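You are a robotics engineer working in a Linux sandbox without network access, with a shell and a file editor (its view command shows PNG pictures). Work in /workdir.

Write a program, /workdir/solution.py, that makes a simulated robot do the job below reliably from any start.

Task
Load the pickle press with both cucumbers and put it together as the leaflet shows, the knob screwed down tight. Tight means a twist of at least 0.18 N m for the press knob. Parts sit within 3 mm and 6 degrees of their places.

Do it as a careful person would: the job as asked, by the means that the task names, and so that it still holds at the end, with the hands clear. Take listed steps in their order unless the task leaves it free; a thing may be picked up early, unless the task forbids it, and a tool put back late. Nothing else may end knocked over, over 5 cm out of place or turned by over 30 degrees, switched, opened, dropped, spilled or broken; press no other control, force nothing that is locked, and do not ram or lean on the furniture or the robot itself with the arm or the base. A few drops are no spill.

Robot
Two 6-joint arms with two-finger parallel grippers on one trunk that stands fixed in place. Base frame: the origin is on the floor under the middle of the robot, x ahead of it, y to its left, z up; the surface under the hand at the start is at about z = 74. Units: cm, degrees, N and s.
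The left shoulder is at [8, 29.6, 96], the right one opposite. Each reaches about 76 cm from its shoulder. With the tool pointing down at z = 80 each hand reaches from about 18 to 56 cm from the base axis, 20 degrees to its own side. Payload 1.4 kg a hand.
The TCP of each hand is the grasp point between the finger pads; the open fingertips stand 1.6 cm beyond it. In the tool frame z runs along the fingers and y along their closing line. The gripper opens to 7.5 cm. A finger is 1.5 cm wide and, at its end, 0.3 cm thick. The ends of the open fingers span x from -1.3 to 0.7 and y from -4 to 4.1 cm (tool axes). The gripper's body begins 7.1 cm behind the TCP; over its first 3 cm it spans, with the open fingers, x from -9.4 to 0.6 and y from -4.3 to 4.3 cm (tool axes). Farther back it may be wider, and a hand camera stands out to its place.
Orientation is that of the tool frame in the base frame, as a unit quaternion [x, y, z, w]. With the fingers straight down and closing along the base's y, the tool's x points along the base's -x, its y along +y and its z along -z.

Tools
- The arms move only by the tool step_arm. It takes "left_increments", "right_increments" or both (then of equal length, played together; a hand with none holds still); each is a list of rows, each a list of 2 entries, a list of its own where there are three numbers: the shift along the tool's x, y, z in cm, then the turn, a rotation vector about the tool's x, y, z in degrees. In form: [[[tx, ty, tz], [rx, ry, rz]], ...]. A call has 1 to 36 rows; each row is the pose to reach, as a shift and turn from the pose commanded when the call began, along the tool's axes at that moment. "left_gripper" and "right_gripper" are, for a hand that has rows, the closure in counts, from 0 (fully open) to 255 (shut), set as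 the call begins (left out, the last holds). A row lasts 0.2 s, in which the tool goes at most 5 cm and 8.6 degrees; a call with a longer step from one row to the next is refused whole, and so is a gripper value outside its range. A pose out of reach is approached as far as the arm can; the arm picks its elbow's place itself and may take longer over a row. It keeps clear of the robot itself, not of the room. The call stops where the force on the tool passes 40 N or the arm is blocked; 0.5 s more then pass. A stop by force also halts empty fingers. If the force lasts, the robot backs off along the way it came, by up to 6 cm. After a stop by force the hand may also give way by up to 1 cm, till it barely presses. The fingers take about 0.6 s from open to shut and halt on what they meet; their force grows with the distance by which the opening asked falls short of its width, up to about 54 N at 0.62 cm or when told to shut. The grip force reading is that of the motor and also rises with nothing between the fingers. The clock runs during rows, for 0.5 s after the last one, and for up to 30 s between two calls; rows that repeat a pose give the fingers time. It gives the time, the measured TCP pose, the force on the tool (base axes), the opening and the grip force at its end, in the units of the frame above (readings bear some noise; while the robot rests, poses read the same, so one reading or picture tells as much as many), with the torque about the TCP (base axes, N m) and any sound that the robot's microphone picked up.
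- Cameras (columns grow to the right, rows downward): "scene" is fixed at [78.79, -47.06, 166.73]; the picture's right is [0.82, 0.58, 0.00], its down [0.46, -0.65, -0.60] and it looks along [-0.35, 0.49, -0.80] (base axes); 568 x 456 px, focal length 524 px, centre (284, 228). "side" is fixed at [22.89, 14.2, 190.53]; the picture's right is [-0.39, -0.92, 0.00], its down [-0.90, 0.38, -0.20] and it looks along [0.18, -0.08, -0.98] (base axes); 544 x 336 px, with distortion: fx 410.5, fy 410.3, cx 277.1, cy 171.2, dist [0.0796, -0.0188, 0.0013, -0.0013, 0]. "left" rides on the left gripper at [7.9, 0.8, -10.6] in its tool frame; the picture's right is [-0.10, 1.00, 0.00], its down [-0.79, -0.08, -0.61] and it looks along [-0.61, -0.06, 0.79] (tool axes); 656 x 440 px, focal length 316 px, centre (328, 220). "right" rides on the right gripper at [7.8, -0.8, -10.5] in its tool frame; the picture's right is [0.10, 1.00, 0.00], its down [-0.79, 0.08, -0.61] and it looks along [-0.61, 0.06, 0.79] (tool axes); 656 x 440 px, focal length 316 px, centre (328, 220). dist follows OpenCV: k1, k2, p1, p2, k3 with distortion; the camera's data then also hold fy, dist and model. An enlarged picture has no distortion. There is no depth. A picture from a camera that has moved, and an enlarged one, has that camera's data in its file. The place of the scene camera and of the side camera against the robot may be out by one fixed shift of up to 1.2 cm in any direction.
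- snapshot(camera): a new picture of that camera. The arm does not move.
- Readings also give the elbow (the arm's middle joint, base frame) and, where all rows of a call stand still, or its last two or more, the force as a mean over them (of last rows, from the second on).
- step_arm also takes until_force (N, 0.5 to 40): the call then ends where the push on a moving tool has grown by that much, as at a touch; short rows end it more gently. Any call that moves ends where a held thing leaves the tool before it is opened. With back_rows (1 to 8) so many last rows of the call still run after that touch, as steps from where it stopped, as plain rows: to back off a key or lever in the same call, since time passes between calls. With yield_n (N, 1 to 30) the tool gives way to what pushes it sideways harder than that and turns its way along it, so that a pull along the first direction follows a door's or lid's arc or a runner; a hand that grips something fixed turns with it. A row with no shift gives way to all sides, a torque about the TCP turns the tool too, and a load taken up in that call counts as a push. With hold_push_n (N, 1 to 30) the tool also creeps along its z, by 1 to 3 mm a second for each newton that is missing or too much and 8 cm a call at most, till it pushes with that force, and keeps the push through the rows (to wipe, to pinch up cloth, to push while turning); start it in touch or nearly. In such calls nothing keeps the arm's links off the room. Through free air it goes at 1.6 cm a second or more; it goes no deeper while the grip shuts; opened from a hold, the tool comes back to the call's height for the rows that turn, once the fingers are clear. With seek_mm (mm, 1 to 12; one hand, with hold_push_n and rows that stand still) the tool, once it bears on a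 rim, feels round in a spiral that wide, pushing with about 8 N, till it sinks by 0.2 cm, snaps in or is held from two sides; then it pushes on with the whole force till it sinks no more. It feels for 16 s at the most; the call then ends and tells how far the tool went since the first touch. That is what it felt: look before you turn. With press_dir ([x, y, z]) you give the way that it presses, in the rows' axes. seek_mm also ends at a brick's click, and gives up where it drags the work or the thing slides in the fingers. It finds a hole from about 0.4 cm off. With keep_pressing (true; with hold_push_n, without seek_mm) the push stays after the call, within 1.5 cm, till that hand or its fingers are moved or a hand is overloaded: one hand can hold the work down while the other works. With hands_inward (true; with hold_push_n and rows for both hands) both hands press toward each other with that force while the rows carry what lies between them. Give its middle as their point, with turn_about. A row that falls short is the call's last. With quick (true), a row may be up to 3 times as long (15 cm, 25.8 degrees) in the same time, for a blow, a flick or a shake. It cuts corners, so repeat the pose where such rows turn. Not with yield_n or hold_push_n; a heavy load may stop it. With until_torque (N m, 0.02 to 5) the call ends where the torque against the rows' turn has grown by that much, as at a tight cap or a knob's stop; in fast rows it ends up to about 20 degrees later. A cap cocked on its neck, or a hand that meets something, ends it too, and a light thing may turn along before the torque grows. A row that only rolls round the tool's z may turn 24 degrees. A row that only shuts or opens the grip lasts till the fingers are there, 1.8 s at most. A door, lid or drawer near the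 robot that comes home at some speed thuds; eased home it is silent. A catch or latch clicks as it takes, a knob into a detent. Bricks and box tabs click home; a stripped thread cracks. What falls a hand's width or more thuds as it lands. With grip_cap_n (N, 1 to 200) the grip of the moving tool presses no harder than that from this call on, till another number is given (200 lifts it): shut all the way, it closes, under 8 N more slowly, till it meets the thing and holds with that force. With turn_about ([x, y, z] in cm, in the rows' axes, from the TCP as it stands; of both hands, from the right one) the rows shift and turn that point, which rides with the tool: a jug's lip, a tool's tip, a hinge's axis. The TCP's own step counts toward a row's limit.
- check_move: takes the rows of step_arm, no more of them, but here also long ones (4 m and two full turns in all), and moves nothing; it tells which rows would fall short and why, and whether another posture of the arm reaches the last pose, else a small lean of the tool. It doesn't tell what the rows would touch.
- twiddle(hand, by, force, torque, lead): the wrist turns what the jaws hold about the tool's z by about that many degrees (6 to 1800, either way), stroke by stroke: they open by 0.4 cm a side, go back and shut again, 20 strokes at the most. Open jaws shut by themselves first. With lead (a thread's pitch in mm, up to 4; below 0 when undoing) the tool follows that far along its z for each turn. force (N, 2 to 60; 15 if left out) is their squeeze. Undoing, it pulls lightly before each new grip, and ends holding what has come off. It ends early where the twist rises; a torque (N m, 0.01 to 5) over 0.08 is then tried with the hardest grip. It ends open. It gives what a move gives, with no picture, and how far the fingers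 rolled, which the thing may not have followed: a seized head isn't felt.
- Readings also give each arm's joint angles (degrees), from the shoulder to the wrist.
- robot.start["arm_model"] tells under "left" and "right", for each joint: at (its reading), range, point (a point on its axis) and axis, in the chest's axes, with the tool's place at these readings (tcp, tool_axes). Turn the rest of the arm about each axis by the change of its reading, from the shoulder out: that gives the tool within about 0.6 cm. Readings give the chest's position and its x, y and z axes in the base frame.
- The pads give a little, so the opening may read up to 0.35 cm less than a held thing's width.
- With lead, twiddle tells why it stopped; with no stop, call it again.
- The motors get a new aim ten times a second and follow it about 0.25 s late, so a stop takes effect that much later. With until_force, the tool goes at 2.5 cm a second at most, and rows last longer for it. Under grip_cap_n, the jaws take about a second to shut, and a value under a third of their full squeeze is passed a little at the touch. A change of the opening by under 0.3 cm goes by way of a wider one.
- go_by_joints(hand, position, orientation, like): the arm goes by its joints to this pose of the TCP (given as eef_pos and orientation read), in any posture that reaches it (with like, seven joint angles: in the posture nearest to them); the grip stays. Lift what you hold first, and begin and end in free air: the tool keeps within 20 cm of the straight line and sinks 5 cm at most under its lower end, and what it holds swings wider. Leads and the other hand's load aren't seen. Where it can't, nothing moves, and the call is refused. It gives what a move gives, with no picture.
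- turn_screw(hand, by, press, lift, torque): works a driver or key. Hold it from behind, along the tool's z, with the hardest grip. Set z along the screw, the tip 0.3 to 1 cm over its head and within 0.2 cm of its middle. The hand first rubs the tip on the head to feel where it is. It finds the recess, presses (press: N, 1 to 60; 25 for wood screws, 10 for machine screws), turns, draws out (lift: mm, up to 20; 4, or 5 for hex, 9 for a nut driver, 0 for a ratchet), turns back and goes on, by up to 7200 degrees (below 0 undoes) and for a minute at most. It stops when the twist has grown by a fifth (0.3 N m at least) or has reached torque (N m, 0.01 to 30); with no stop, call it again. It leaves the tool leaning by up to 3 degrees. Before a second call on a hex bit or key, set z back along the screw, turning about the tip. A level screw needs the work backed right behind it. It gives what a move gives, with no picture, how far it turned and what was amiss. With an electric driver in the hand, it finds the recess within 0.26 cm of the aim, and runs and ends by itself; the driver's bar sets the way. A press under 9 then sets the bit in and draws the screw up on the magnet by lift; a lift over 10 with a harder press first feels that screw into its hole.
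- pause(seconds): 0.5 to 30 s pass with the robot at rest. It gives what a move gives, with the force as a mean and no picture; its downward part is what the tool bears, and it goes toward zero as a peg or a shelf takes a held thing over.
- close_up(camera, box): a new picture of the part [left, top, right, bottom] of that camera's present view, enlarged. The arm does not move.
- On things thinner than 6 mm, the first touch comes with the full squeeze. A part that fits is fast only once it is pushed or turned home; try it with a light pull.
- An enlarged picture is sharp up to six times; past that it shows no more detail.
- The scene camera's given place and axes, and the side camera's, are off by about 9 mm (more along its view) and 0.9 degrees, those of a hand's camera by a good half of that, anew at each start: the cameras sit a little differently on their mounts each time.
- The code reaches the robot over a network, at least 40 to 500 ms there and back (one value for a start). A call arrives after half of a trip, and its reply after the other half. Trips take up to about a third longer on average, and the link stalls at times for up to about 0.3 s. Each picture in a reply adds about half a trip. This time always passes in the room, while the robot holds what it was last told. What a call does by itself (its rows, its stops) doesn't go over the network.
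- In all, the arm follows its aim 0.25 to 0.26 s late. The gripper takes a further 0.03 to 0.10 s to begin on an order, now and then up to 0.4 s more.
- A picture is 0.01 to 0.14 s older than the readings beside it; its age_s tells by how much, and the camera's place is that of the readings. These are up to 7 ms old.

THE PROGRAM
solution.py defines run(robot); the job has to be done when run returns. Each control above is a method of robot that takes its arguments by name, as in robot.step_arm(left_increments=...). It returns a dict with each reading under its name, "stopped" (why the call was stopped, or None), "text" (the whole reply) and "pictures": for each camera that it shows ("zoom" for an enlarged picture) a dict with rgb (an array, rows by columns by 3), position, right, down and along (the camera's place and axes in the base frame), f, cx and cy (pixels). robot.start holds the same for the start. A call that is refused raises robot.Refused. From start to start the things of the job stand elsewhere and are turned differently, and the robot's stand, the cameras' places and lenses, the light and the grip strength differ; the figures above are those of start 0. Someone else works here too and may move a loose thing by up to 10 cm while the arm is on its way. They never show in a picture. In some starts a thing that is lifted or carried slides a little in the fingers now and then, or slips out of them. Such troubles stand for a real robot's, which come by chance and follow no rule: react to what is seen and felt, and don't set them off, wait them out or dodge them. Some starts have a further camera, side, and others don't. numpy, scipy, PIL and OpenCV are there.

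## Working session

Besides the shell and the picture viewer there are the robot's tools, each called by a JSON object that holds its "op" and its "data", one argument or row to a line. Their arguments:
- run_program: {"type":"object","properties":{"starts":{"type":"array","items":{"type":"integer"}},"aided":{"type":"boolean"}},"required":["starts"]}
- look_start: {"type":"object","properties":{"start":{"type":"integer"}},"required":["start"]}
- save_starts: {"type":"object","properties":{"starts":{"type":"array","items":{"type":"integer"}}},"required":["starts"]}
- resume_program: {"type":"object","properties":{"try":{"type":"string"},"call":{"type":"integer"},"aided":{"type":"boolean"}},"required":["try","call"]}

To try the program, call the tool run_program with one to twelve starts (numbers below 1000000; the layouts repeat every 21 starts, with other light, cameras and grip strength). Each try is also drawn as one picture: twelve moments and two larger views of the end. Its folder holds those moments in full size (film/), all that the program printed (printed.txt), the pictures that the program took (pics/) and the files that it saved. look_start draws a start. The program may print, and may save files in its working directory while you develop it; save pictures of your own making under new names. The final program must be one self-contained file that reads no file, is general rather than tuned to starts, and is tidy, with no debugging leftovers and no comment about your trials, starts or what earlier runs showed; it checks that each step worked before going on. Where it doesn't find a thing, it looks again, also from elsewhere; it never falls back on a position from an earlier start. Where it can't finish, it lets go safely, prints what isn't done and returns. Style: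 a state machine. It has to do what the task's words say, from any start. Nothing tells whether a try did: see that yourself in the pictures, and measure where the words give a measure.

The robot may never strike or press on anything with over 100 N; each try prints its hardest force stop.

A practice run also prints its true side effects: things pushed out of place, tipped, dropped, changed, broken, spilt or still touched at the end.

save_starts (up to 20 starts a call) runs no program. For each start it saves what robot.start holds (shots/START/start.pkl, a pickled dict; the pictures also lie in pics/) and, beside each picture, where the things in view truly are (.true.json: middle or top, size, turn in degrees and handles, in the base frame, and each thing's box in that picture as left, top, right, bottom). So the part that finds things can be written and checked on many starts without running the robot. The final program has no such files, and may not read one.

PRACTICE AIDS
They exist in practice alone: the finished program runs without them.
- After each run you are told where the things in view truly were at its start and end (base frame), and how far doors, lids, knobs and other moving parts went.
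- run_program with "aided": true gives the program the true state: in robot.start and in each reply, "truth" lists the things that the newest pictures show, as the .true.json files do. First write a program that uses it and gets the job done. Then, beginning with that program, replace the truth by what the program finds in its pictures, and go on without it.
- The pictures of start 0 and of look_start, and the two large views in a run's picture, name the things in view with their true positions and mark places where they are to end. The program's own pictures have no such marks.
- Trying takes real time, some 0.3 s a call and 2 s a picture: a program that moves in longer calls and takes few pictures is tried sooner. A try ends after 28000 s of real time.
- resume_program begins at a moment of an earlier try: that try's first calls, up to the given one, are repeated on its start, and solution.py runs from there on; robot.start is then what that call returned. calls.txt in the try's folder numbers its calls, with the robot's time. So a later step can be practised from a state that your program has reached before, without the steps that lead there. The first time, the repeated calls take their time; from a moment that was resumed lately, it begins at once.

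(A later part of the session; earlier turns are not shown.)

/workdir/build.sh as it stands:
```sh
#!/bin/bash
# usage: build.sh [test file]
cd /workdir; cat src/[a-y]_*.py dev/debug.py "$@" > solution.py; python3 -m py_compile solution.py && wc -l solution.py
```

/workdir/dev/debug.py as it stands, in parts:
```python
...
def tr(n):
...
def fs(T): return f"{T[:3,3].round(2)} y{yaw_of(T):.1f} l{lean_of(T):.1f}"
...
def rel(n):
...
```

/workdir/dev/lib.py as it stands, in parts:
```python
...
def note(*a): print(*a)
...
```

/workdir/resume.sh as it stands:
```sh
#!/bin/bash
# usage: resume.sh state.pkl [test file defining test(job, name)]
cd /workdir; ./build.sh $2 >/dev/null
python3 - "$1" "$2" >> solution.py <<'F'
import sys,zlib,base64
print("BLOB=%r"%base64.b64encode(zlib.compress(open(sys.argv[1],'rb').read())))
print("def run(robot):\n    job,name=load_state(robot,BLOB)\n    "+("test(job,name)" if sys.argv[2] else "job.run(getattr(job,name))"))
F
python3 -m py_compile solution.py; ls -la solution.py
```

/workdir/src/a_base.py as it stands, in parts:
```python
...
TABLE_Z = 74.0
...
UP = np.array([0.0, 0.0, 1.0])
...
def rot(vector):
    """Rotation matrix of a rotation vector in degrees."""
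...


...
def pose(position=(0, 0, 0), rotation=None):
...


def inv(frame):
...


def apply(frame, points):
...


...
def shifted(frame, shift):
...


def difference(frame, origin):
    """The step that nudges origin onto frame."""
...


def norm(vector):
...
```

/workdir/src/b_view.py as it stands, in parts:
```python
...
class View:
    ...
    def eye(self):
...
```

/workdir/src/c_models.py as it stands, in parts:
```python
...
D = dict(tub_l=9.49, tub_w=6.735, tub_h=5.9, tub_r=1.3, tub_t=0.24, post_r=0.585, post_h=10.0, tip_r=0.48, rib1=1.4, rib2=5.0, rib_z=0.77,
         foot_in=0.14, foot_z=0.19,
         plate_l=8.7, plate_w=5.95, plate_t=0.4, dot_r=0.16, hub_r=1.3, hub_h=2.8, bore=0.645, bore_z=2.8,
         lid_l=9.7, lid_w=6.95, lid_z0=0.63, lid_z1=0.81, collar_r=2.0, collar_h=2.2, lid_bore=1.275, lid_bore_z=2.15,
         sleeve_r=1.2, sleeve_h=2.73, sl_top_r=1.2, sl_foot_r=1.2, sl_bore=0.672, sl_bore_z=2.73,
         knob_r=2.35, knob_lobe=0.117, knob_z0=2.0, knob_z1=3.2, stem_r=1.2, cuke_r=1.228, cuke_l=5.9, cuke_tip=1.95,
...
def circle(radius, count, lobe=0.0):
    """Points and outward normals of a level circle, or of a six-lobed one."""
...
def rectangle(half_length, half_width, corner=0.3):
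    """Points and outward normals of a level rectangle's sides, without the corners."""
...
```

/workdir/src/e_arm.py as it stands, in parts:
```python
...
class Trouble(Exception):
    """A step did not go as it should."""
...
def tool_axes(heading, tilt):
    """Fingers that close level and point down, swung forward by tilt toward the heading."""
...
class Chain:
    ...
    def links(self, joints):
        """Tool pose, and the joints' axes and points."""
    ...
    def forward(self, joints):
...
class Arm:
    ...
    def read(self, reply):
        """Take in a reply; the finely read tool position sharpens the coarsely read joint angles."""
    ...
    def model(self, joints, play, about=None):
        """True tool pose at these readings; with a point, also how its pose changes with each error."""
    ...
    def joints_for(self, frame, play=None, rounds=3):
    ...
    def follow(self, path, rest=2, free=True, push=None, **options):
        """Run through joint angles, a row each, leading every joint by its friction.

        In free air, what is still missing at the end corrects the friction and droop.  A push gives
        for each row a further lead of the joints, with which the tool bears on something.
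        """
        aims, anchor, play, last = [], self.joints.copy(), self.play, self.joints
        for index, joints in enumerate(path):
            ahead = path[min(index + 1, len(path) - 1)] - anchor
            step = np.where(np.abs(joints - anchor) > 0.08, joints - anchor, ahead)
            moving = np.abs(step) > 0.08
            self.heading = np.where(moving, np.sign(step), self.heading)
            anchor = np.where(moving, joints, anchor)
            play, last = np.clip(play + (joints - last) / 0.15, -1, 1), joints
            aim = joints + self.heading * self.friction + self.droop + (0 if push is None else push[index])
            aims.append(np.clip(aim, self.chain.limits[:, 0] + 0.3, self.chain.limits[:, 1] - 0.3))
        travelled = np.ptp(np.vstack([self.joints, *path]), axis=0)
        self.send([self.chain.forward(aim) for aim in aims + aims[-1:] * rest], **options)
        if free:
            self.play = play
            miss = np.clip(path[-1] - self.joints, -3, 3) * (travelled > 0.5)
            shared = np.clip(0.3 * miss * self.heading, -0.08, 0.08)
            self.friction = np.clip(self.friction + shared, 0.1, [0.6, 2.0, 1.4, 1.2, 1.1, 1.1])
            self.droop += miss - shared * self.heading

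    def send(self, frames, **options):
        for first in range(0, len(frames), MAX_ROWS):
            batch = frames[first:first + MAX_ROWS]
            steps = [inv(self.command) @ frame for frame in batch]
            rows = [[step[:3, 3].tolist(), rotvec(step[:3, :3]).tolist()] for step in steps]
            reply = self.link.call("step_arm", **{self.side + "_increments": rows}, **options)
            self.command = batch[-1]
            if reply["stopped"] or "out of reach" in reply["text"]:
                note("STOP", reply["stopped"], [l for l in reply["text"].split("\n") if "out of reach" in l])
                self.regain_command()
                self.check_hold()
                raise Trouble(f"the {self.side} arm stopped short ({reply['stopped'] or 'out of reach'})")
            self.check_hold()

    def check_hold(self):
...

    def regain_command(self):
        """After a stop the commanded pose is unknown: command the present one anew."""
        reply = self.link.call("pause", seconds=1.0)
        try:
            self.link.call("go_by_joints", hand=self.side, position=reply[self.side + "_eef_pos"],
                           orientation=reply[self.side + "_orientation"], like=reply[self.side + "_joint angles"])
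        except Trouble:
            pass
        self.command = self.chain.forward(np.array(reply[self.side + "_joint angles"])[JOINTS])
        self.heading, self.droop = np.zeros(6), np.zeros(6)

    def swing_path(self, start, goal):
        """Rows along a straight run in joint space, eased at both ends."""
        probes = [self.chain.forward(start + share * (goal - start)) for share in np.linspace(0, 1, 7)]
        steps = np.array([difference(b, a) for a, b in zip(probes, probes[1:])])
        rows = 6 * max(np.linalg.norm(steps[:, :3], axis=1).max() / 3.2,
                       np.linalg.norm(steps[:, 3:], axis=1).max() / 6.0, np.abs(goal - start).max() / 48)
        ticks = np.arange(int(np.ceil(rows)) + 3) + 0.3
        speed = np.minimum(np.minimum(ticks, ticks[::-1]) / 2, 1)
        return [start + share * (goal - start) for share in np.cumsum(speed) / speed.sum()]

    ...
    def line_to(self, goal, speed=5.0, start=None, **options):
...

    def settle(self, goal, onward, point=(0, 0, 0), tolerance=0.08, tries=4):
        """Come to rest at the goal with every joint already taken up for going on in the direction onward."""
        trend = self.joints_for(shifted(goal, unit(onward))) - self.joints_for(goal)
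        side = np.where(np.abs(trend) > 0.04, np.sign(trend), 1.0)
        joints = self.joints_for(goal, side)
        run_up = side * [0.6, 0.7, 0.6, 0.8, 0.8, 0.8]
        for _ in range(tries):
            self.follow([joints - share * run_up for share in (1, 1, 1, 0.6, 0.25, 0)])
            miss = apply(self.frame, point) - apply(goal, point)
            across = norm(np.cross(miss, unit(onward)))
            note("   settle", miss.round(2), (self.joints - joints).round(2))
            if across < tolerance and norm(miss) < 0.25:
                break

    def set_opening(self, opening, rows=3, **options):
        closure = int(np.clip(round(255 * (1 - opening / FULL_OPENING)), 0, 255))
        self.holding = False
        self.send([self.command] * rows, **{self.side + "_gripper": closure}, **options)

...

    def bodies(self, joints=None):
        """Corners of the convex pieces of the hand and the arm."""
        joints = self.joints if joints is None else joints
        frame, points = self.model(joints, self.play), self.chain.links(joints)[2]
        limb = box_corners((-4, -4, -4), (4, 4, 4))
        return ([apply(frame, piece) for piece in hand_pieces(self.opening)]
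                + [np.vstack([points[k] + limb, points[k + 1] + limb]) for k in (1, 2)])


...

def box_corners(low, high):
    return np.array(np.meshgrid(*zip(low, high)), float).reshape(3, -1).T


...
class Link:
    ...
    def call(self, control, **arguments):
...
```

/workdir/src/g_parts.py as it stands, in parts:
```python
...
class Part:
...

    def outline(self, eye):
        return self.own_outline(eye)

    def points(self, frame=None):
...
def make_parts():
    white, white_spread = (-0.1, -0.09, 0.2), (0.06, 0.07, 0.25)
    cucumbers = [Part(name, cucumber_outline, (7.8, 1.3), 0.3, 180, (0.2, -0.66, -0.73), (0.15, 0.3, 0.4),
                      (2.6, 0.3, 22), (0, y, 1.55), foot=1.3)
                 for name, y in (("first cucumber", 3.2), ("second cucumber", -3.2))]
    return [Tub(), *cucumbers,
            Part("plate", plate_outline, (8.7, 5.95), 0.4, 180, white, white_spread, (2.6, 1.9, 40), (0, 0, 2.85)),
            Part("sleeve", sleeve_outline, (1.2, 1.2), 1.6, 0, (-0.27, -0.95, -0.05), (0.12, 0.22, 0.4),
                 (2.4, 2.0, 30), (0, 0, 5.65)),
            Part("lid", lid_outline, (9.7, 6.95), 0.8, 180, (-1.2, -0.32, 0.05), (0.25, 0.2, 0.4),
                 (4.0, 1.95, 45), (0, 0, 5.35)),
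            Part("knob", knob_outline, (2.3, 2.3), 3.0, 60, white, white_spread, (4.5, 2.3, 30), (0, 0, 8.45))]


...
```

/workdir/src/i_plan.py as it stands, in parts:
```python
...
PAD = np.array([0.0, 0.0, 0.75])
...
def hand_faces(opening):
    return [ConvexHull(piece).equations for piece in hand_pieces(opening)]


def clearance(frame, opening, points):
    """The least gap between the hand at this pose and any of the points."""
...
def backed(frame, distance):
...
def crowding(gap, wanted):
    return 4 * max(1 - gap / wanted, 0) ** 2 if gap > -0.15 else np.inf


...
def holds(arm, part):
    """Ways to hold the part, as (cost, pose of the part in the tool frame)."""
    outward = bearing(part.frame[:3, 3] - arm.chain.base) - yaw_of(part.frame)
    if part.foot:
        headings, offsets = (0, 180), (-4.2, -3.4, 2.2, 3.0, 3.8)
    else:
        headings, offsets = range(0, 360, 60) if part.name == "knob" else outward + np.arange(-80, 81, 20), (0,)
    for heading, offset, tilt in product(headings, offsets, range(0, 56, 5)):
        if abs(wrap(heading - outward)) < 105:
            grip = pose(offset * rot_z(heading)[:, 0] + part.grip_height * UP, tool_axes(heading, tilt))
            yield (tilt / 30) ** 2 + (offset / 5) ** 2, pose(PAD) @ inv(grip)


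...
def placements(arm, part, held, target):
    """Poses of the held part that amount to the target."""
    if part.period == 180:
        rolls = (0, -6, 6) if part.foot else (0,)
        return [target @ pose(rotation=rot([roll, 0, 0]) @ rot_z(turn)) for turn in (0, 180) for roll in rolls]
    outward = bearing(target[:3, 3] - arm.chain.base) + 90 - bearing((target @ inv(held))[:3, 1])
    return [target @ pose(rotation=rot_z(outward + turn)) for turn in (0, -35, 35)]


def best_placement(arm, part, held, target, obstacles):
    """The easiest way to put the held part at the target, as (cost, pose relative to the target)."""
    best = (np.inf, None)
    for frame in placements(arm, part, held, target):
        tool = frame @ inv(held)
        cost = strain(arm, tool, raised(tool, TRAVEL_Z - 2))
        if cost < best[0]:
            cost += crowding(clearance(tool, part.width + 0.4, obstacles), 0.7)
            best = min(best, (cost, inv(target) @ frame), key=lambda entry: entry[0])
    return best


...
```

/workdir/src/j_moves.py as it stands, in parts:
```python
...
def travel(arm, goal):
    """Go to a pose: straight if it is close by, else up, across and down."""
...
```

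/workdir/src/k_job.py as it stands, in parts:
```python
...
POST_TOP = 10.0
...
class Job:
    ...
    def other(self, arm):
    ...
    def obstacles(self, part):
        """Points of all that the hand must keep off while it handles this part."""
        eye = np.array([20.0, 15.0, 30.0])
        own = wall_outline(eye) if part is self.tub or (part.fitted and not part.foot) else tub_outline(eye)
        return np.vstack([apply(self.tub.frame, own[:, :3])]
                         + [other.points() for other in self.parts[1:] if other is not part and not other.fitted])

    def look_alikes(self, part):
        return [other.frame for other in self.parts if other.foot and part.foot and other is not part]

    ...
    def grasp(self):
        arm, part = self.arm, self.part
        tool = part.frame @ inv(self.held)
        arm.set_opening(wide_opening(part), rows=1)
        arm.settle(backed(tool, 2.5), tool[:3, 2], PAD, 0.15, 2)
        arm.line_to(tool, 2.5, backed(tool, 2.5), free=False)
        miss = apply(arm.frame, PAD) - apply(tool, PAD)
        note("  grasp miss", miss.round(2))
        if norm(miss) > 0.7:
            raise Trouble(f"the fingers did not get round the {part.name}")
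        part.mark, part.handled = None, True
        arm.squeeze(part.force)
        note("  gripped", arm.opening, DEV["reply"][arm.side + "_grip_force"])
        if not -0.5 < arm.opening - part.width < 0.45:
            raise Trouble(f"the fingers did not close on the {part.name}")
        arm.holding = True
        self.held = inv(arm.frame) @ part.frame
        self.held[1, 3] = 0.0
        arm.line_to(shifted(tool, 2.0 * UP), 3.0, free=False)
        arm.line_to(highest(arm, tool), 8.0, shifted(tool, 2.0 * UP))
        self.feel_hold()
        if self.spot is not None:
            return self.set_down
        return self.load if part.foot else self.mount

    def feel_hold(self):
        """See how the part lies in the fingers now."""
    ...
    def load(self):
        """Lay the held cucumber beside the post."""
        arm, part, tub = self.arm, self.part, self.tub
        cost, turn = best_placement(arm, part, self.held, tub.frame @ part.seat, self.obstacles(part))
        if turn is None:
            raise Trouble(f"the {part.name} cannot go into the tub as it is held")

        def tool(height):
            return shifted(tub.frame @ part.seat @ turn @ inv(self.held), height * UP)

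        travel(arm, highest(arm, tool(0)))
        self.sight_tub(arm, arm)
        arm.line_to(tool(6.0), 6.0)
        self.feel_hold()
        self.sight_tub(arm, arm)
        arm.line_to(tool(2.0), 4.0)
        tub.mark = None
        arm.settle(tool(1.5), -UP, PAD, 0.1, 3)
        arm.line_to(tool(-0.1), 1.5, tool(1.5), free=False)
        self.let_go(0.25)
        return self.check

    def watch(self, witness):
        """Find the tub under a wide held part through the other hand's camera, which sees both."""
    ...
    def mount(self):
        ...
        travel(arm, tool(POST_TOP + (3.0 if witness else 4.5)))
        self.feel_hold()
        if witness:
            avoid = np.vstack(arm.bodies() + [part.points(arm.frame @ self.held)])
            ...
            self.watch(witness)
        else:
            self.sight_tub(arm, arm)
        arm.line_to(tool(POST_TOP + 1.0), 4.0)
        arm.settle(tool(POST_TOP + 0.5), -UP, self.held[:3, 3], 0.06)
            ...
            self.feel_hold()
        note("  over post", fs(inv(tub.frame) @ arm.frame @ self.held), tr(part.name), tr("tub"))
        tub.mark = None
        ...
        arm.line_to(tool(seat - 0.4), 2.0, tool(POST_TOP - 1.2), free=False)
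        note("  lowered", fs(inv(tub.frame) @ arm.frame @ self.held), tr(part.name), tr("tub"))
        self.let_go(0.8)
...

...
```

View /workdir/tmp/m.png

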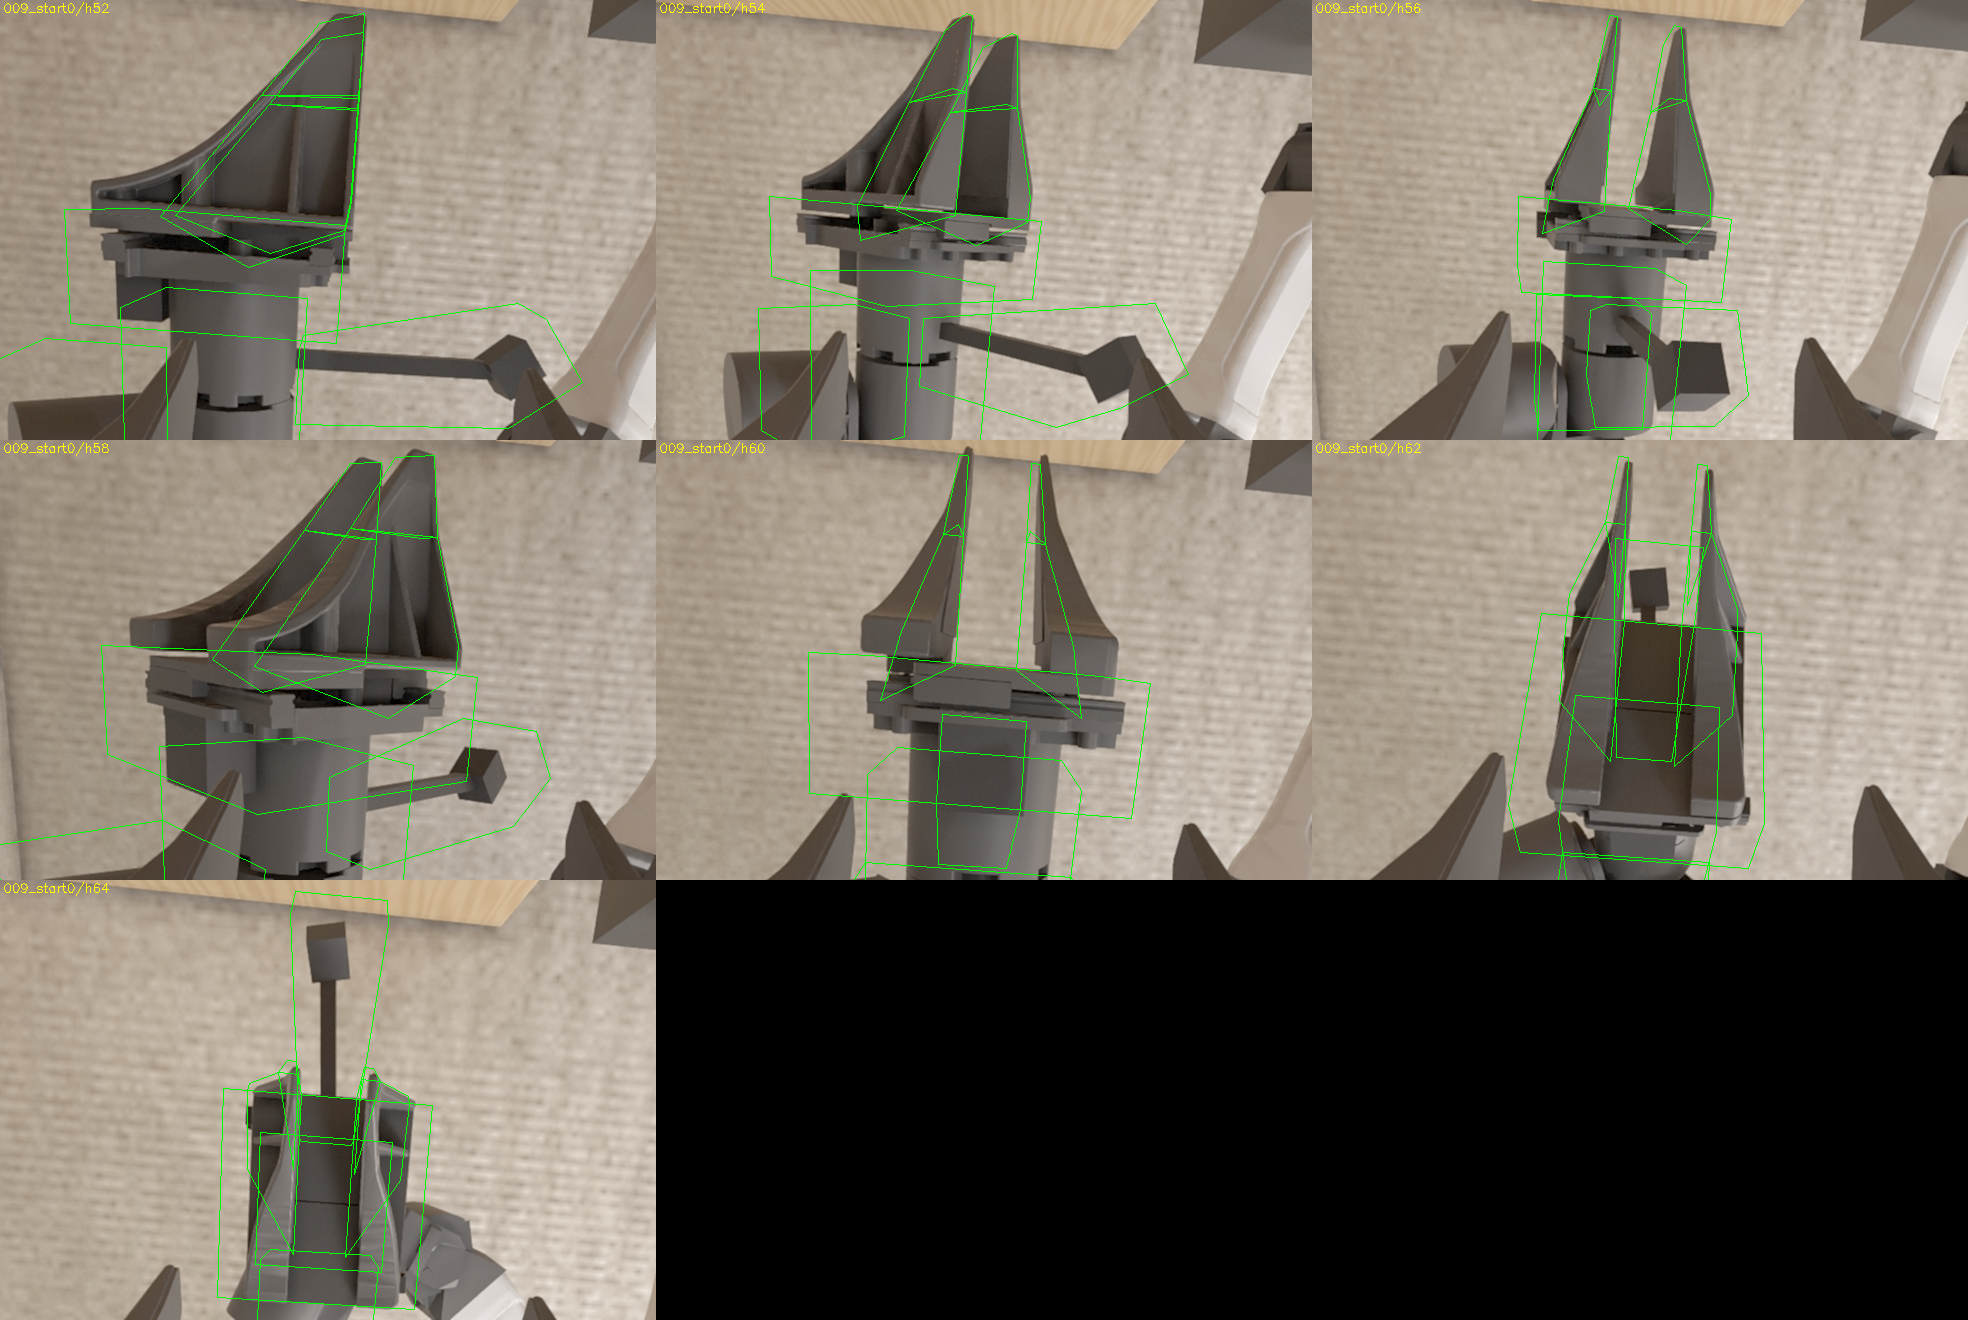

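```bash
cd /workdir && ./py - <<'E'
s=open('/workdir/src/e_arm.py').read()
a=s.index('    def bodies(');b=s.index('def box_corners')
s=s[:a]+'''    def bodies(self):
        """Corners of the convex pieces of the hand and the arm."""
        frame, points = self.frame, self.chain.links(self.joints)[2]
        limb = box_corners((-3.5, -3.5, -3.5), (3.5, 3.5, 3.5))
        return ([apply(frame, piece) for piece in hand_pieces(self.opening)]
                + [np.vstack([points[k] + limb, points[k + 1] + limb]) for k in (1, 2, 3)])


def hand_pieces(opening):
    """Corners of the hand's convex pieces in the tool frame: two for each finger, their rail, wrist and camera."""
    finger = np.array([(0.8, -0.05, 1.5), (0.8, 0.3, 1.5), (-0.8, -0.05, 1.2), (-0.8, 0.3, 1.2),
                       (0.8, 0, -1.4), (0.8, 0.8, -1.4), (-2.9, 0, -1.4), (-2.9, 0.8, -1.4),
                       (0.8, 2.4, -5.3), (0.6, 2.6, -6.5), (0.6, 0, -6.5), (-7.0, 0, -6.5), (-9.4, 0.5, -5.5),
                       (-9.4, 2.5, -5.5)]) + [0, opening / 2, 0]
    camera = np.array([(-1, 0.5, -11.7), (-1, 0.5, -13), (8.9, 2.1, -9.9), (10.2, 2.1, -11.8), (8.4, 2.1, -13.3)])
    return [piece * [1, sign, 1] for sign in (-1, 1) for piece in (finger[:8], finger[4:])] + [
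        box_corners((-9.4, -4.5, -10.5), (0.6, 4.5, -6.5)), box_corners((-7.8, -3.3, -24), (-1.2, 3.3, -10)),
        np.vstack([camera, camera * [1, -1, 1]])]


'''+s[b:]
s=s.replace('''                self.regain_command()
                self.check_hold()
''','''                self.regain_command(reply)
                self.check_hold(reply)
''').replace('''            self.check_hold()

    def check_hold(self):
        if self.holding and self.opening < 0.25:''','''            self.check_hold(reply)

    def check_hold(self, reply):
        if self.holding and (self.opening < 0.25 or "left the tool" in (reply["stopped"] or "")):''')
a=s.index('    def regain_command');b=s.index('    def swing_path')
s=s[:a]+'''    def regain_command(self, reply):
        """After a stop the robot is commanded to where it stands; after any other shortfall, make that so."""
        if "now the measured one" not in reply["text"]:
            reply = self.link.call("pause", seconds=0.5)
            self.link.call("go_by_joints", hand=self.side, position=reply[self.side + "_eef_pos"],
                           orientation=reply[self.side + "_orientation"], like=reply[self.side + "_joint angles"])
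        self.command = pose(reply[self.side + "_eef_pos"],
                            Rotation.from_quat(reply[self.side + "_orientation"]).as_matrix())
        self.heading = np.zeros(6)

'''+s[b:]
open('/workdir/src/e_arm.py','w').write(s)
s=open('/workdir/src/i_plan.py').read()
s=s.replace('''    return [ConvexHull(piece).equations for piece in hand_pieces(opening)]''','''    pieces = hand_pieces(opening)
    return [ConvexHull(piece).equations for piece in [np.vstack(pieces[:2]), np.vstack(pieces[2:4])] + pieces[4:]]''')
s=s.replace("(-4.2, -3.4, 2.2, 3.0, 3.8)","(-4.4, -3.8, 2.0, 2.6, 3.3, 4.0)").replace("(0, -6, 6) if","(0, -5, 5, -10, 10) if")
open('/workdir/src/i_plan.py','w').write(s)
s=open('/workdir/src/g_parts.py').read()
s=s.replace('''    def outline(self, eye):
        inside = self.contents
''','''    def rim(self):
        corner = circle(1.1, 24)[0]
        sides = [rectangle(D["tub_l"] - inset, D["tub_w"] - inset, 1.0)[0] for inset in (0, D["tub_t"])]
        corners = corner + np.sign(corner) * [D["tub_l"] - 1.3, D["tub_w"] - 1.3, 0]
        return apply(self.frame, np.vstack([corners] + sides) + D["tub_h"] * UP)

    def post(self):
        return apply(self.frame, np.vstack([circle(D["post_r"], 10)[0] + z * UP for z in (7, 8, 9, D["post_h"])]))

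    def outline(self, eye):
        inside = self.contents
''').replace("(0, y, 1.55)","(0, y, 1.7)").replace("(0, 0, 2.85)","(0, 0, 3.0)").replace("(0, 0, 5.65)","(0, 0, 5.8)").replace("(0, 0, 8.45)","(0, 0, 8.6)")
open('/workdir/src/g_parts.py','w').write(s)
s=open('/workdir/src/k_job.py').read()
a=s.index('        eye = np.array([20.0');b=s.index('    def look_alikes')
s=s[:a]+'''        on_post = part is self.tub or (part.fitted and not part.foot)
        return np.vstack([self.tub.rim()] + ([] if on_post else [self.tub.post()])
                         + [other.points() for other in self.parts[1:] if other is not part and not other.fitted])

'''+s[b:]
open('/workdir/src/k_job.py','w').write(s)
from lib import *
P=make_parts();tub=P[0];tub.frame=pose();cu=P[1]
ob=np.vstack([tub.rim(),tub.post()])
for h in (0,0.4):
  for tilt in range(-5,56,5):
    R=[]
    for off in np.arange(-5.5,5.6,.25):
        for lean in(-15,-10,-5,0,5,10,15):
            tool=pose([0,3.2,1.7+h],rot([lean,0,0]))@pose([off,0,.3],tool_axes(0,tilt))@pose(-PAD)
            R.append((round(clearance(tool,3.0,ob),2),off,lean))
    print(h,tilt,[np.array(max(r for r in R if abs(r[2])<=m)) for m in (0,5,10,15)])
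E
```

```text
0 -5 [array([-0.15,  1.25,  0.  ]), array([0.12, 1.  , 5.  ]), array([0.12, 1.  , 5.  ]), array([0.12, 1.  , 5.  ])]
0 0 [array([0.03, 2.  , 0.  ]), array([0.43, 1.75, 5.  ]), array([0.43, 1.75, 5.  ]), array([0.43, 1.75, 5.  ])]
0 5 [array([0.05, 3.25, 0.  ]), array([0.45, 2.75, 5.  ]), array([0.45, 2.75, 5.  ]), array([0.45, 2.75, 5.  ])]
0 10 [array([0.03, 3.5 , 0.  ]), array([0.43, 3.25, 5.  ]), array([ 0.54,  3.25, 10.  ]), array([ 0.54,  3.25, 10.  ])]
0 15 [array([0.  , 4.75, 0.  ]), array([0.4 , 4.25, 5.  ]), array([ 0.54,  4.  , 10.  ]), array([ 0.54,  4.  , 10.  ])]
0 20 [array([-0.02,  5.  ,  0.  ]), array([0.35, 4.75, 5.  ]), array([ 0.45,  4.75, 10.  ]), array([ 0.45,  4.75, 10.  ])]
0 25 [array([-0.08,  5.5 ,  0.  ]), array([0.24, 5.5 , 5.  ]), array([ 0.3,  5.5, 10. ]), array([ 0.3,  5.5, 10. ])]
0 30 [array([-0.15, -5.25,  0.  ]), array([ 0.18, -5.25,  5.  ]), array([ 0.32, -5.25, 10.  ]), array([ 0.42, -5.  , 15.  ])]
0 35 [array([-0.19, -4.  ,  0.  ]), array([ 0.17, -4.5 ,  5.  ]), array([ 0.43, -4.5 , 10.  ]), array([ 0.46, -4.25, 15.  ])]
0 40 [array([-0.28, -3.5 ,  0.  ]), array([ 0.07, -4.  ,  5.  ]), array([ 0.41, -3.75, 10.  ]), array([ 0.43, -3.5 , 15.  ])]
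0 45 [array([-0.38, -3.  ,  0.  ]), array([-0.03, -2.75,  5.  ]), array([ 0.3 , -3.25, 10.  ]), array([ 0.3 , -3.25, 10.  ])]
0 50 [array([-0.52, -3.25,  0.  ]), array([-0.15, -3.  ,  5.  ]), array([ 0.18, -2.  , 10.  ]), array([ 0.18, -2.  , 10.  ])]
0 55 [array([-0.58, -1.25,  0.  ]), array([-0.29, -1.5 ,  5.  ]), array([ 0.03, -1.25, 10.  ]), array([ 0.03, -1.25, 10.  ])]
0.4 -5 [array([-0.01,  1.5 ,  0.  ]), array([0.31, 1.25, 5.  ]), array([0.31, 1.25, 5.  ]), array([0.31, 1.25, 5.  ])]
0.4 0 [array([0.15, 2.5 , 0.  ]), array([0.55, 2.  , 5.  ]), array([0.55, 2.  , 5.  ]), array([0.55, 2.  , 5.  ])]
0.4 5 [array([0.16, 3.5 , 0.  ]), array([0.54, 3.  , 5.  ]), array([ 0.63,  2.5 , 10.  ]), array([ 0.63,  2.5 , 10.  ])]
0.4 10 [array([0.14, 4.5 , 0.  ]), array([0.52, 3.25, 5.  ]), array([ 0.65,  3.25, 10.  ]), array([ 0.65,  3.25, 10.  ])]
0.4 15 [array([0.11, 4.75, 0.  ]), array([0.48, 4.25, 5.  ]), array([ 0.69,  4.25, 10.  ]), array([ 0.69,  4.25, 10.  ])]
0.4 20 [array([0.09, 5.  , 0.  ]), array([0.45, 5.25, 5.  ]), array([ 0.6,  5. , 10. ]), array([ 0.6,  5. , 10. ])]
0.4 25 [array([0.02, 5.5 , 0.  ]), array([0.34, 5.5 , 5.  ]), array([ 0.47,  5.5 , 10.  ]), array([ 0.47,  5.5 , 10.  ])]
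0.4 30 [array([-0.02, -5.25,  0.  ]), array([ 0.31, -5.  ,  5.  ]), array([ 0.47, -5.25, 10.  ]), array([ 0.47, -5.25, 10.  ])]
0.4 35 [array([-0.09, -4.  ,  0.  ]), array([ 0.24, -4.5 ,  5.  ]), array([ 0.55, -4.5 , 10.  ]), array([ 0.55, -4.5 , 10.  ])]
0.4 40 [array([-0.18, -4.5 ,  0.  ]), array([ 0.18, -3.5 ,  5.  ]), array([ 0.48, -4.  , 10.  ]), array([ 0.51, -3.5 , 15.  ])]
0.4 45 [array([-0.25, -4.  ,  0.  ]), array([ 0.08, -3.  ,  5.  ]), array([ 0.36, -3.5 , 10.  ]), array([ 0.44, -2.75, 15.  ])]
0.4 50 [array([-0.39, -3.5 ,  0.  ]), array([-0.05, -2.5 ,  5.  ]), array([ 0.24, -2.25, 10.  ]), array([ 0.34, -2.  , 15.  ])]
0.4 55 [array([-0.5, -0.5,  0. ]), array([-0.21, -1.  ,  5.  ]), array([ 0.11, -1.75, 10.  ]), array([ 0.11, -1.75, 10.  ])]
```

```bash
cd /workdir && cat > dev/t3.py <<'E'

def test(job, name):
    L, R = job.arms
    rng = np.random.default_rng(0)
    F = pose([42, 14, 92], tool_axes(-20, 10))
    travel(L, F)
    q0 = L.joints_for(F); side = np.array([1, 1, 1, -1, 1, 1.])
    fr = np.array([0.25, 1.2, 0.7, 0.6, 0.62, 0.62])
    for run, n in ((0.8, 3), (1.5, 1), (1.5, 3), (1.5, 8), (3, 3), (1.5, 0)):
        E = []
        for k in range(8):
            q = q0 + rng.uniform(-.25, .25, 6)
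            if n:
                aims = [q - side * (run + fr)] * 3 + [q + side * (fr - run * s) for s in np.linspace(1, 0, n + 1)[1:]]
            else:
                aims = [q + side * fr * a * (-1) ** i for i, a in enumerate(np.linspace(2.0, 0.7, 12)) for _ in range(2)] + [q]
            L.send([L.chain.forward(a) for a in aims + aims[-1:] * 2])
            E.append(L.joints - q)
        j = L.joints; job.link.call("pause", seconds=2)
        note(run, n, "mean", np.mean(E, 0).round(2), "sd", np.std(E, 0).round(3), "creep", (L.joints - j).round(2))
E
./resume.sh runs/007_start0/s0048_choose_step.pkl dev/t3.py
```

```text
-rw-r--r-- 1 agent agent 102875 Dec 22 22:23 solution.py
```

{"op": "resume_program", "data": {
  "try": "runs/007_start0",
  "call": 48
}}

```text
start 0: the program crashed; ended at 186 s after 38 calls; force stops 0; side effects: none; picture: runs/010_start0/film.png
truly, at the start (base frame, cm): pickle tub middle [38.6, 17.5, 79.0], turned -178.0 degrees; cucumber middle [53.3, 56.6, 75.7], turned -7.0 degrees; cucumber middle [51.4, 51.1, 75.7], turned -7.0 degrees; press plate middle [50.8, 41.1, 75.8], turned -7.0 degrees; press sleeve middle [40.8, -20.5, 75.4], turned -26.0 degrees; press lid middle [54.5, -0.1, 75.5], turned 0.0 degrees; press knob middle [58.2, -26.1, 75.6], turned 114.0 degrees; cucumber tray middle [51.5, 47.0, 74.6], turned -97.0 degrees
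truly, at the end (base frame, cm): pickle tub middle [38.6, 17.5, 79.0], turned -178.0 degrees; cucumber middle [53.3, 56.6, 75.7], turned -7.0 degrees; cucumber middle [51.4, 51.1, 75.7], turned -7.0 degrees; press plate middle [50.8, 41.1, 75.8], turned -7.0 degrees; press sleeve middle [40.8, -20.5, 75.4], turned -26.0 degrees; press lid middle [54.5, -0.1, 75.5], turned 0.0 degrees; press knob middle [58.2, -26.1, 75.6], turned 114.0 degrees; oak tray middle [54.5, -4.7, 74.6], turned -90.0 degrees; pickle press leaflet middle [79.5, 22.6, 87.3], turned -89.0 degrees; cucumber tray middle [51.5, 47.0, 74.6], turned -97.0 degrees
Traceback (most recent call last):
  File "solution.py", line 1764, in run
    test(job,name)
    ~~~~^^^^^^^^^^
  File "solution.py", line 1757, in test
    L.send([L.chain.forward(a) for a in aims + aims[-1:] * 2])
    ~~~~~~^^^^^^^^^^^^^^^^^^^^^^^^^^^^^^^^^^^^^^^^^^^^^^^^^^^^
  File "solution.py", line 642, in send
    reply = self.link.call("step_arm", **{self.side + "_increments": rows}, **options)
  File "solution.py", line 749, in call
    raise Trouble(f"{control} was refused: {refusal}") from None
<run_path>.Trouble: step_arm was refused: row 1 steps farther than a row can; nothing moved
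```

```bash
cd /workdir && cat runs/010_start0/notes.txt
```

```text
58 120s 0.8 3 mean [-0.09 -0.03  0.36 -0.04  0.17  0.03] sd [0.097 0.17  0.201 0.149 0.113 0.194] creep [ 0.01  0.05  0.01 -0.02 -0.    0.  ]
67 137s 1.5 1 mean [ 0.01  0.19  0.43  0.03  0.14 -0.03] sd [0.131 0.327 0.584 0.447 0.08  0.111] creep [ 0.04  0.    0.05 -0.05  0.03 -0.01]
76 157s 1.5 3 mean [-0.08  0.17  0.07  0.14  0.09 -0.  ] sd [0.097 0.235 0.36  0.176 0.087 0.132] creep [ 0.02  0.    0.07 -0.03 -0.01  0.  ]
85 185s 1.5 8 mean [-0.13 -0.11  0.46 -0.17  0.1   0.13] sd [0.098 0.195 0.133 0.127 0.105 0.107] creep [ 0.01 -0.    0.07 -0.03 -0.    0.  ]
```

```bash
cd /workdir && ./py - <<'E'
s=open('/workdir/src/e_arm.py').read()
a=s.index('    def settle(');b=s.index('    def set_opening')
s=s[:a]+'''    def trim(self, goal, point, tolerance=0.04, tries=8):
        """Aim by the wrist alone, so that a dip of the shoulder will bring a point of the tool to its goal.

        The joints stick and slip, so each try takes a run-up, and only with the joints that are still off.
        """
        for remaining in range(tries, -1, -1):
            place = apply(self.frame, point)
            frame, change = self.model(self.joints, self.play, place)
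            miss = np.r_[apply(goal, point) - place, difference(goal, frame)[5]]
            step = np.zeros(6)
            step[3:] = np.linalg.solve(change[np.ix_([0, 1, 2, 5], [1, 3, 4, 5])], miss)[1:]
            note("   trim", miss.round(2), step[3:].round(2))
            step *= np.abs(step) * [0, 0, 0, 0.31, 0.31, 0.16] > tolerance
            self.heading = np.zeros(6)
            if not step.any() or not remaining:
                return
            if np.abs(step).max() > 5:
                raise Trouble(f"the {self.side} hand is held off its way")
            joints, run_up = self.joints + step, np.sign(step) * np.maximum(np.abs(step), 0.6)
            self.follow([joints - share * run_up for share in (1, 1, 0.7, 0.4, 0.2, 0)], rest=1)

    def dip(self, depth):
        """Lower the tool by the shoulder alone, which keeps the other joints stuck where they were trimmed."""
        frame, change = self.model(self.joints, self.play, self.frame[:3, 3])
        step = np.eye(6)[1] * -depth / change[2, 1]
        self.follow([self.joints + share * step for share in np.linspace(0, 1, 7)[1:]], free=False)

'''+s[b:]
s=s.replace('''            miss = np.clip(path[-1] - self.joints, -3, 3) * (travelled > 0.5)
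            shared = np.clip(0.3 * miss * self.heading, -0.08, 0.08)
            self.friction = np.clip(self.friction + shared, 0.1, [0.6, 2.0, 1.4, 1.2, 1.1, 1.1])
            self.droop += miss - shared * self.heading
''','''            miss = np.clip(path[-1] - self.joints, -0.7, 0.7) * (travelled > 0.5)
            self.friction = np.clip(self.friction + 0.2 * miss * self.heading, 0.1, [0.7, 2.0, 1.4, 1.2, 1.1, 1.1])
            self.droop += 0.25 * miss
''')
open('/workdir/src/e_arm.py','w').write(s)
s=open('/workdir/src/k_job.py').read()
s=s.replace('''        arm.settle(backed(tool, 2.5), tool[:3, 2], PAD, 0.15, 2)
        arm.line_to(tool, 2.5, backed(tool, 2.5), free=False)
''','''        arm.line_to(tool, 2.0, backed(tool, 3.2), free=False)
        if norm(apply(arm.frame, PAD) - apply(tool, PAD)) < 0.7:
            arm.trim(tool, PAD, 0.12, 2)
''')
s=s.replace('''        arm.line_to(tool(2.0), 4.0)
        tub.mark = None
        arm.settle(tool(1.5), -UP, PAD, 0.1, 3)
        arm.line_to(tool(-0.1), 1.5, tool(1.5), free=False)
''','''        tub.mark = None
        arm.line_to(tool(0.5), 2.0, tool(6.0), free=False)
        note("  low", fs(inv(tub.frame) @ arm.frame @ self.held), rel("cucumber"), tr("tub"))
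        arm.trim(tool(0), self.held[:3, 3], 0.08, 4)
        arm.dip(arm.frame[2, 3] - tool(0)[2, 3])
        note("  down", fs(inv(tub.frame) @ arm.frame @ self.held), rel("cucumber"), tr("tub"))
''')
a=s.index('        arm.line_to(tool(POST_TOP + 1.0), 4.0)');b=s.index('        note("  lowered"')
s=s[:a]+'''        arm.line_to(tool(POST_TOP + 0.7), 2.0)
        if witness:
            self.watch(witness)
        else:
            self.feel_hold()
        arm.trim(tool(POST_TOP), self.held[:3, 3])
        note("  over post", fs(inv(tub.frame) @ arm.frame @ self.held), rel(part.name), tr("tub"))
        tub.mark = None
        seat = part.seat[2, 3]
        arm.dip(arm.frame[2, 3] - tool(POST_TOP - 0.4)[2, 3])
        note("  dipped", fs(inv(tub.frame) @ arm.frame @ self.held), rel(part.name), tr("tub"))
        if part is self.knob:
            part.fitted = True
            return self.tighten
        entry = arm.frame

        def below(height):
            return shifted(entry, UP * (TABLE_Z + height - (entry @ self.held)[2, 3]))

        arm.line_to(below(POST_TOP - 1.4), 1.2, free=False)
        note("  entered", fs(inv(tub.frame) @ arm.frame @ self.held), rel(part.name), tr("tub"))
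        if (inv(tub.frame) @ arm.frame @ self.held)[2, 3] > POST_TOP - 0.6:
            raise Trouble(f"the {part.name} stands on the post")
        arm.line_to(below(seat - 0.4), 2.0, below(POST_TOP - 1.4), free=False)
'''+s[b:]
s=s.replace('''fs(inv(tub.frame) @ arm.frame @ self.held), tr(part.name), tr("tub"))''','''fs(inv(tub.frame) @ arm.frame @ self.held), rel(part.name), tr("tub"))''')
open('/workdir/src/k_job.py','w').write(s)
s=open('/workdir/src/i_plan.py').read()
s=s.replace("(-4.4, -3.8, 2.0, 2.6, 3.3, 4.0)","(-4.5, -3.8, 1.9, 2.6, 3.3, 4.1)")
s=s.replace("clearance(tool, part.width + 0.4, obstacles), 0.7)","clearance(tool, part.width + 0.4, obstacles), 0.55)").replace("4 * max(1 - gap / wanted, 0) ** 2 if gap > -0.15","5 * max(1 - gap / wanted, 0) ** 2 if gap > -0.1")
open('/workdir/src/i_plan.py','w').write(s)
E
./resume.sh runs/007_start0/s0048_choose_step.pkl
```

```text
-rw-r--r-- 1 agent agent 103089 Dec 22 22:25 solution.py
```

{"op": "resume_program", "data": {
  "try": "runs/007_start0",
  "call": 48,
  "aided": true
}}

```text
start 0: the program ran to its end; ended at 106 s after 5 calls; force stops 0; side effects: none; picture: runs/011_start0/film.png
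truly, at the start (base frame, cm): pickle tub middle [38.6, 17.5, 79.0], turned -178.0 degrees; cucumber middle [53.3, 56.6, 75.7], turned -7.0 degrees; cucumber middle [51.4, 51.1, 75.7], turned -7.0 degrees; press plate middle [50.8, 41.1, 75.8], turned -7.0 degrees; press sleeve middle [40.8, -20.5, 75.4], turned -26.0 degrees; press lid middle [54.5, -0.1, 75.5], turned 0.0 degrees; press knob middle [58.2, -26.1, 75.6], turned 114.0 degrees; cucumber tray middle [51.5, 47.0, 74.6], turned -97.0 degrees
truly, at the end (base frame, cm): pickle tub middle [38.6, 17.5, 79.0], turned -178.0 degrees; cucumber middle [53.3, 56.6, 75.7], turned -7.0 degrees; cucumber middle [51.4, 51.1, 75.7], turned -7.0 degrees; press plate middle [50.8, 41.1, 75.8], turned -7.0 degrees; press sleeve middle [40.8, -20.5, 75.4], turned -26.0 degrees; press lid middle [54.5, -0.1, 75.5], turned 0.0 degrees; press knob middle [58.2, -26.1, 75.6], turned 114.0 degrees; cucumber tray middle [51.5, 47.0, 74.6], turned -97.0 degrees
trouble: the first cucumber is not where it was
```

```bash
cd /workdir && grep -vE "learn|sight" runs/011_start0/notes.txt | cut -c1-190 | tail -70
```

```text
48 0s STATE choose_step None None
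48 0s STATE approach first cucumber None
48 0s   plan left tilt 35 [-3.5  0.   3.6] False
51 105s   fit first cucumber [51.13 51.14 75.3 ] y-7.3 l0.0 m0.54 v1.00 [0.04 0.01 0.02 0.3  0.09 0.12]
53 105s   fit first cucumber [51.12 51.14 75.3 ] y-7.3 l0.0 m0.59 v1.00 [0.03 0.01 0.02 0.3  0.09 0.12]
53 105s TROUBLE the first cucumber is not where it was
```

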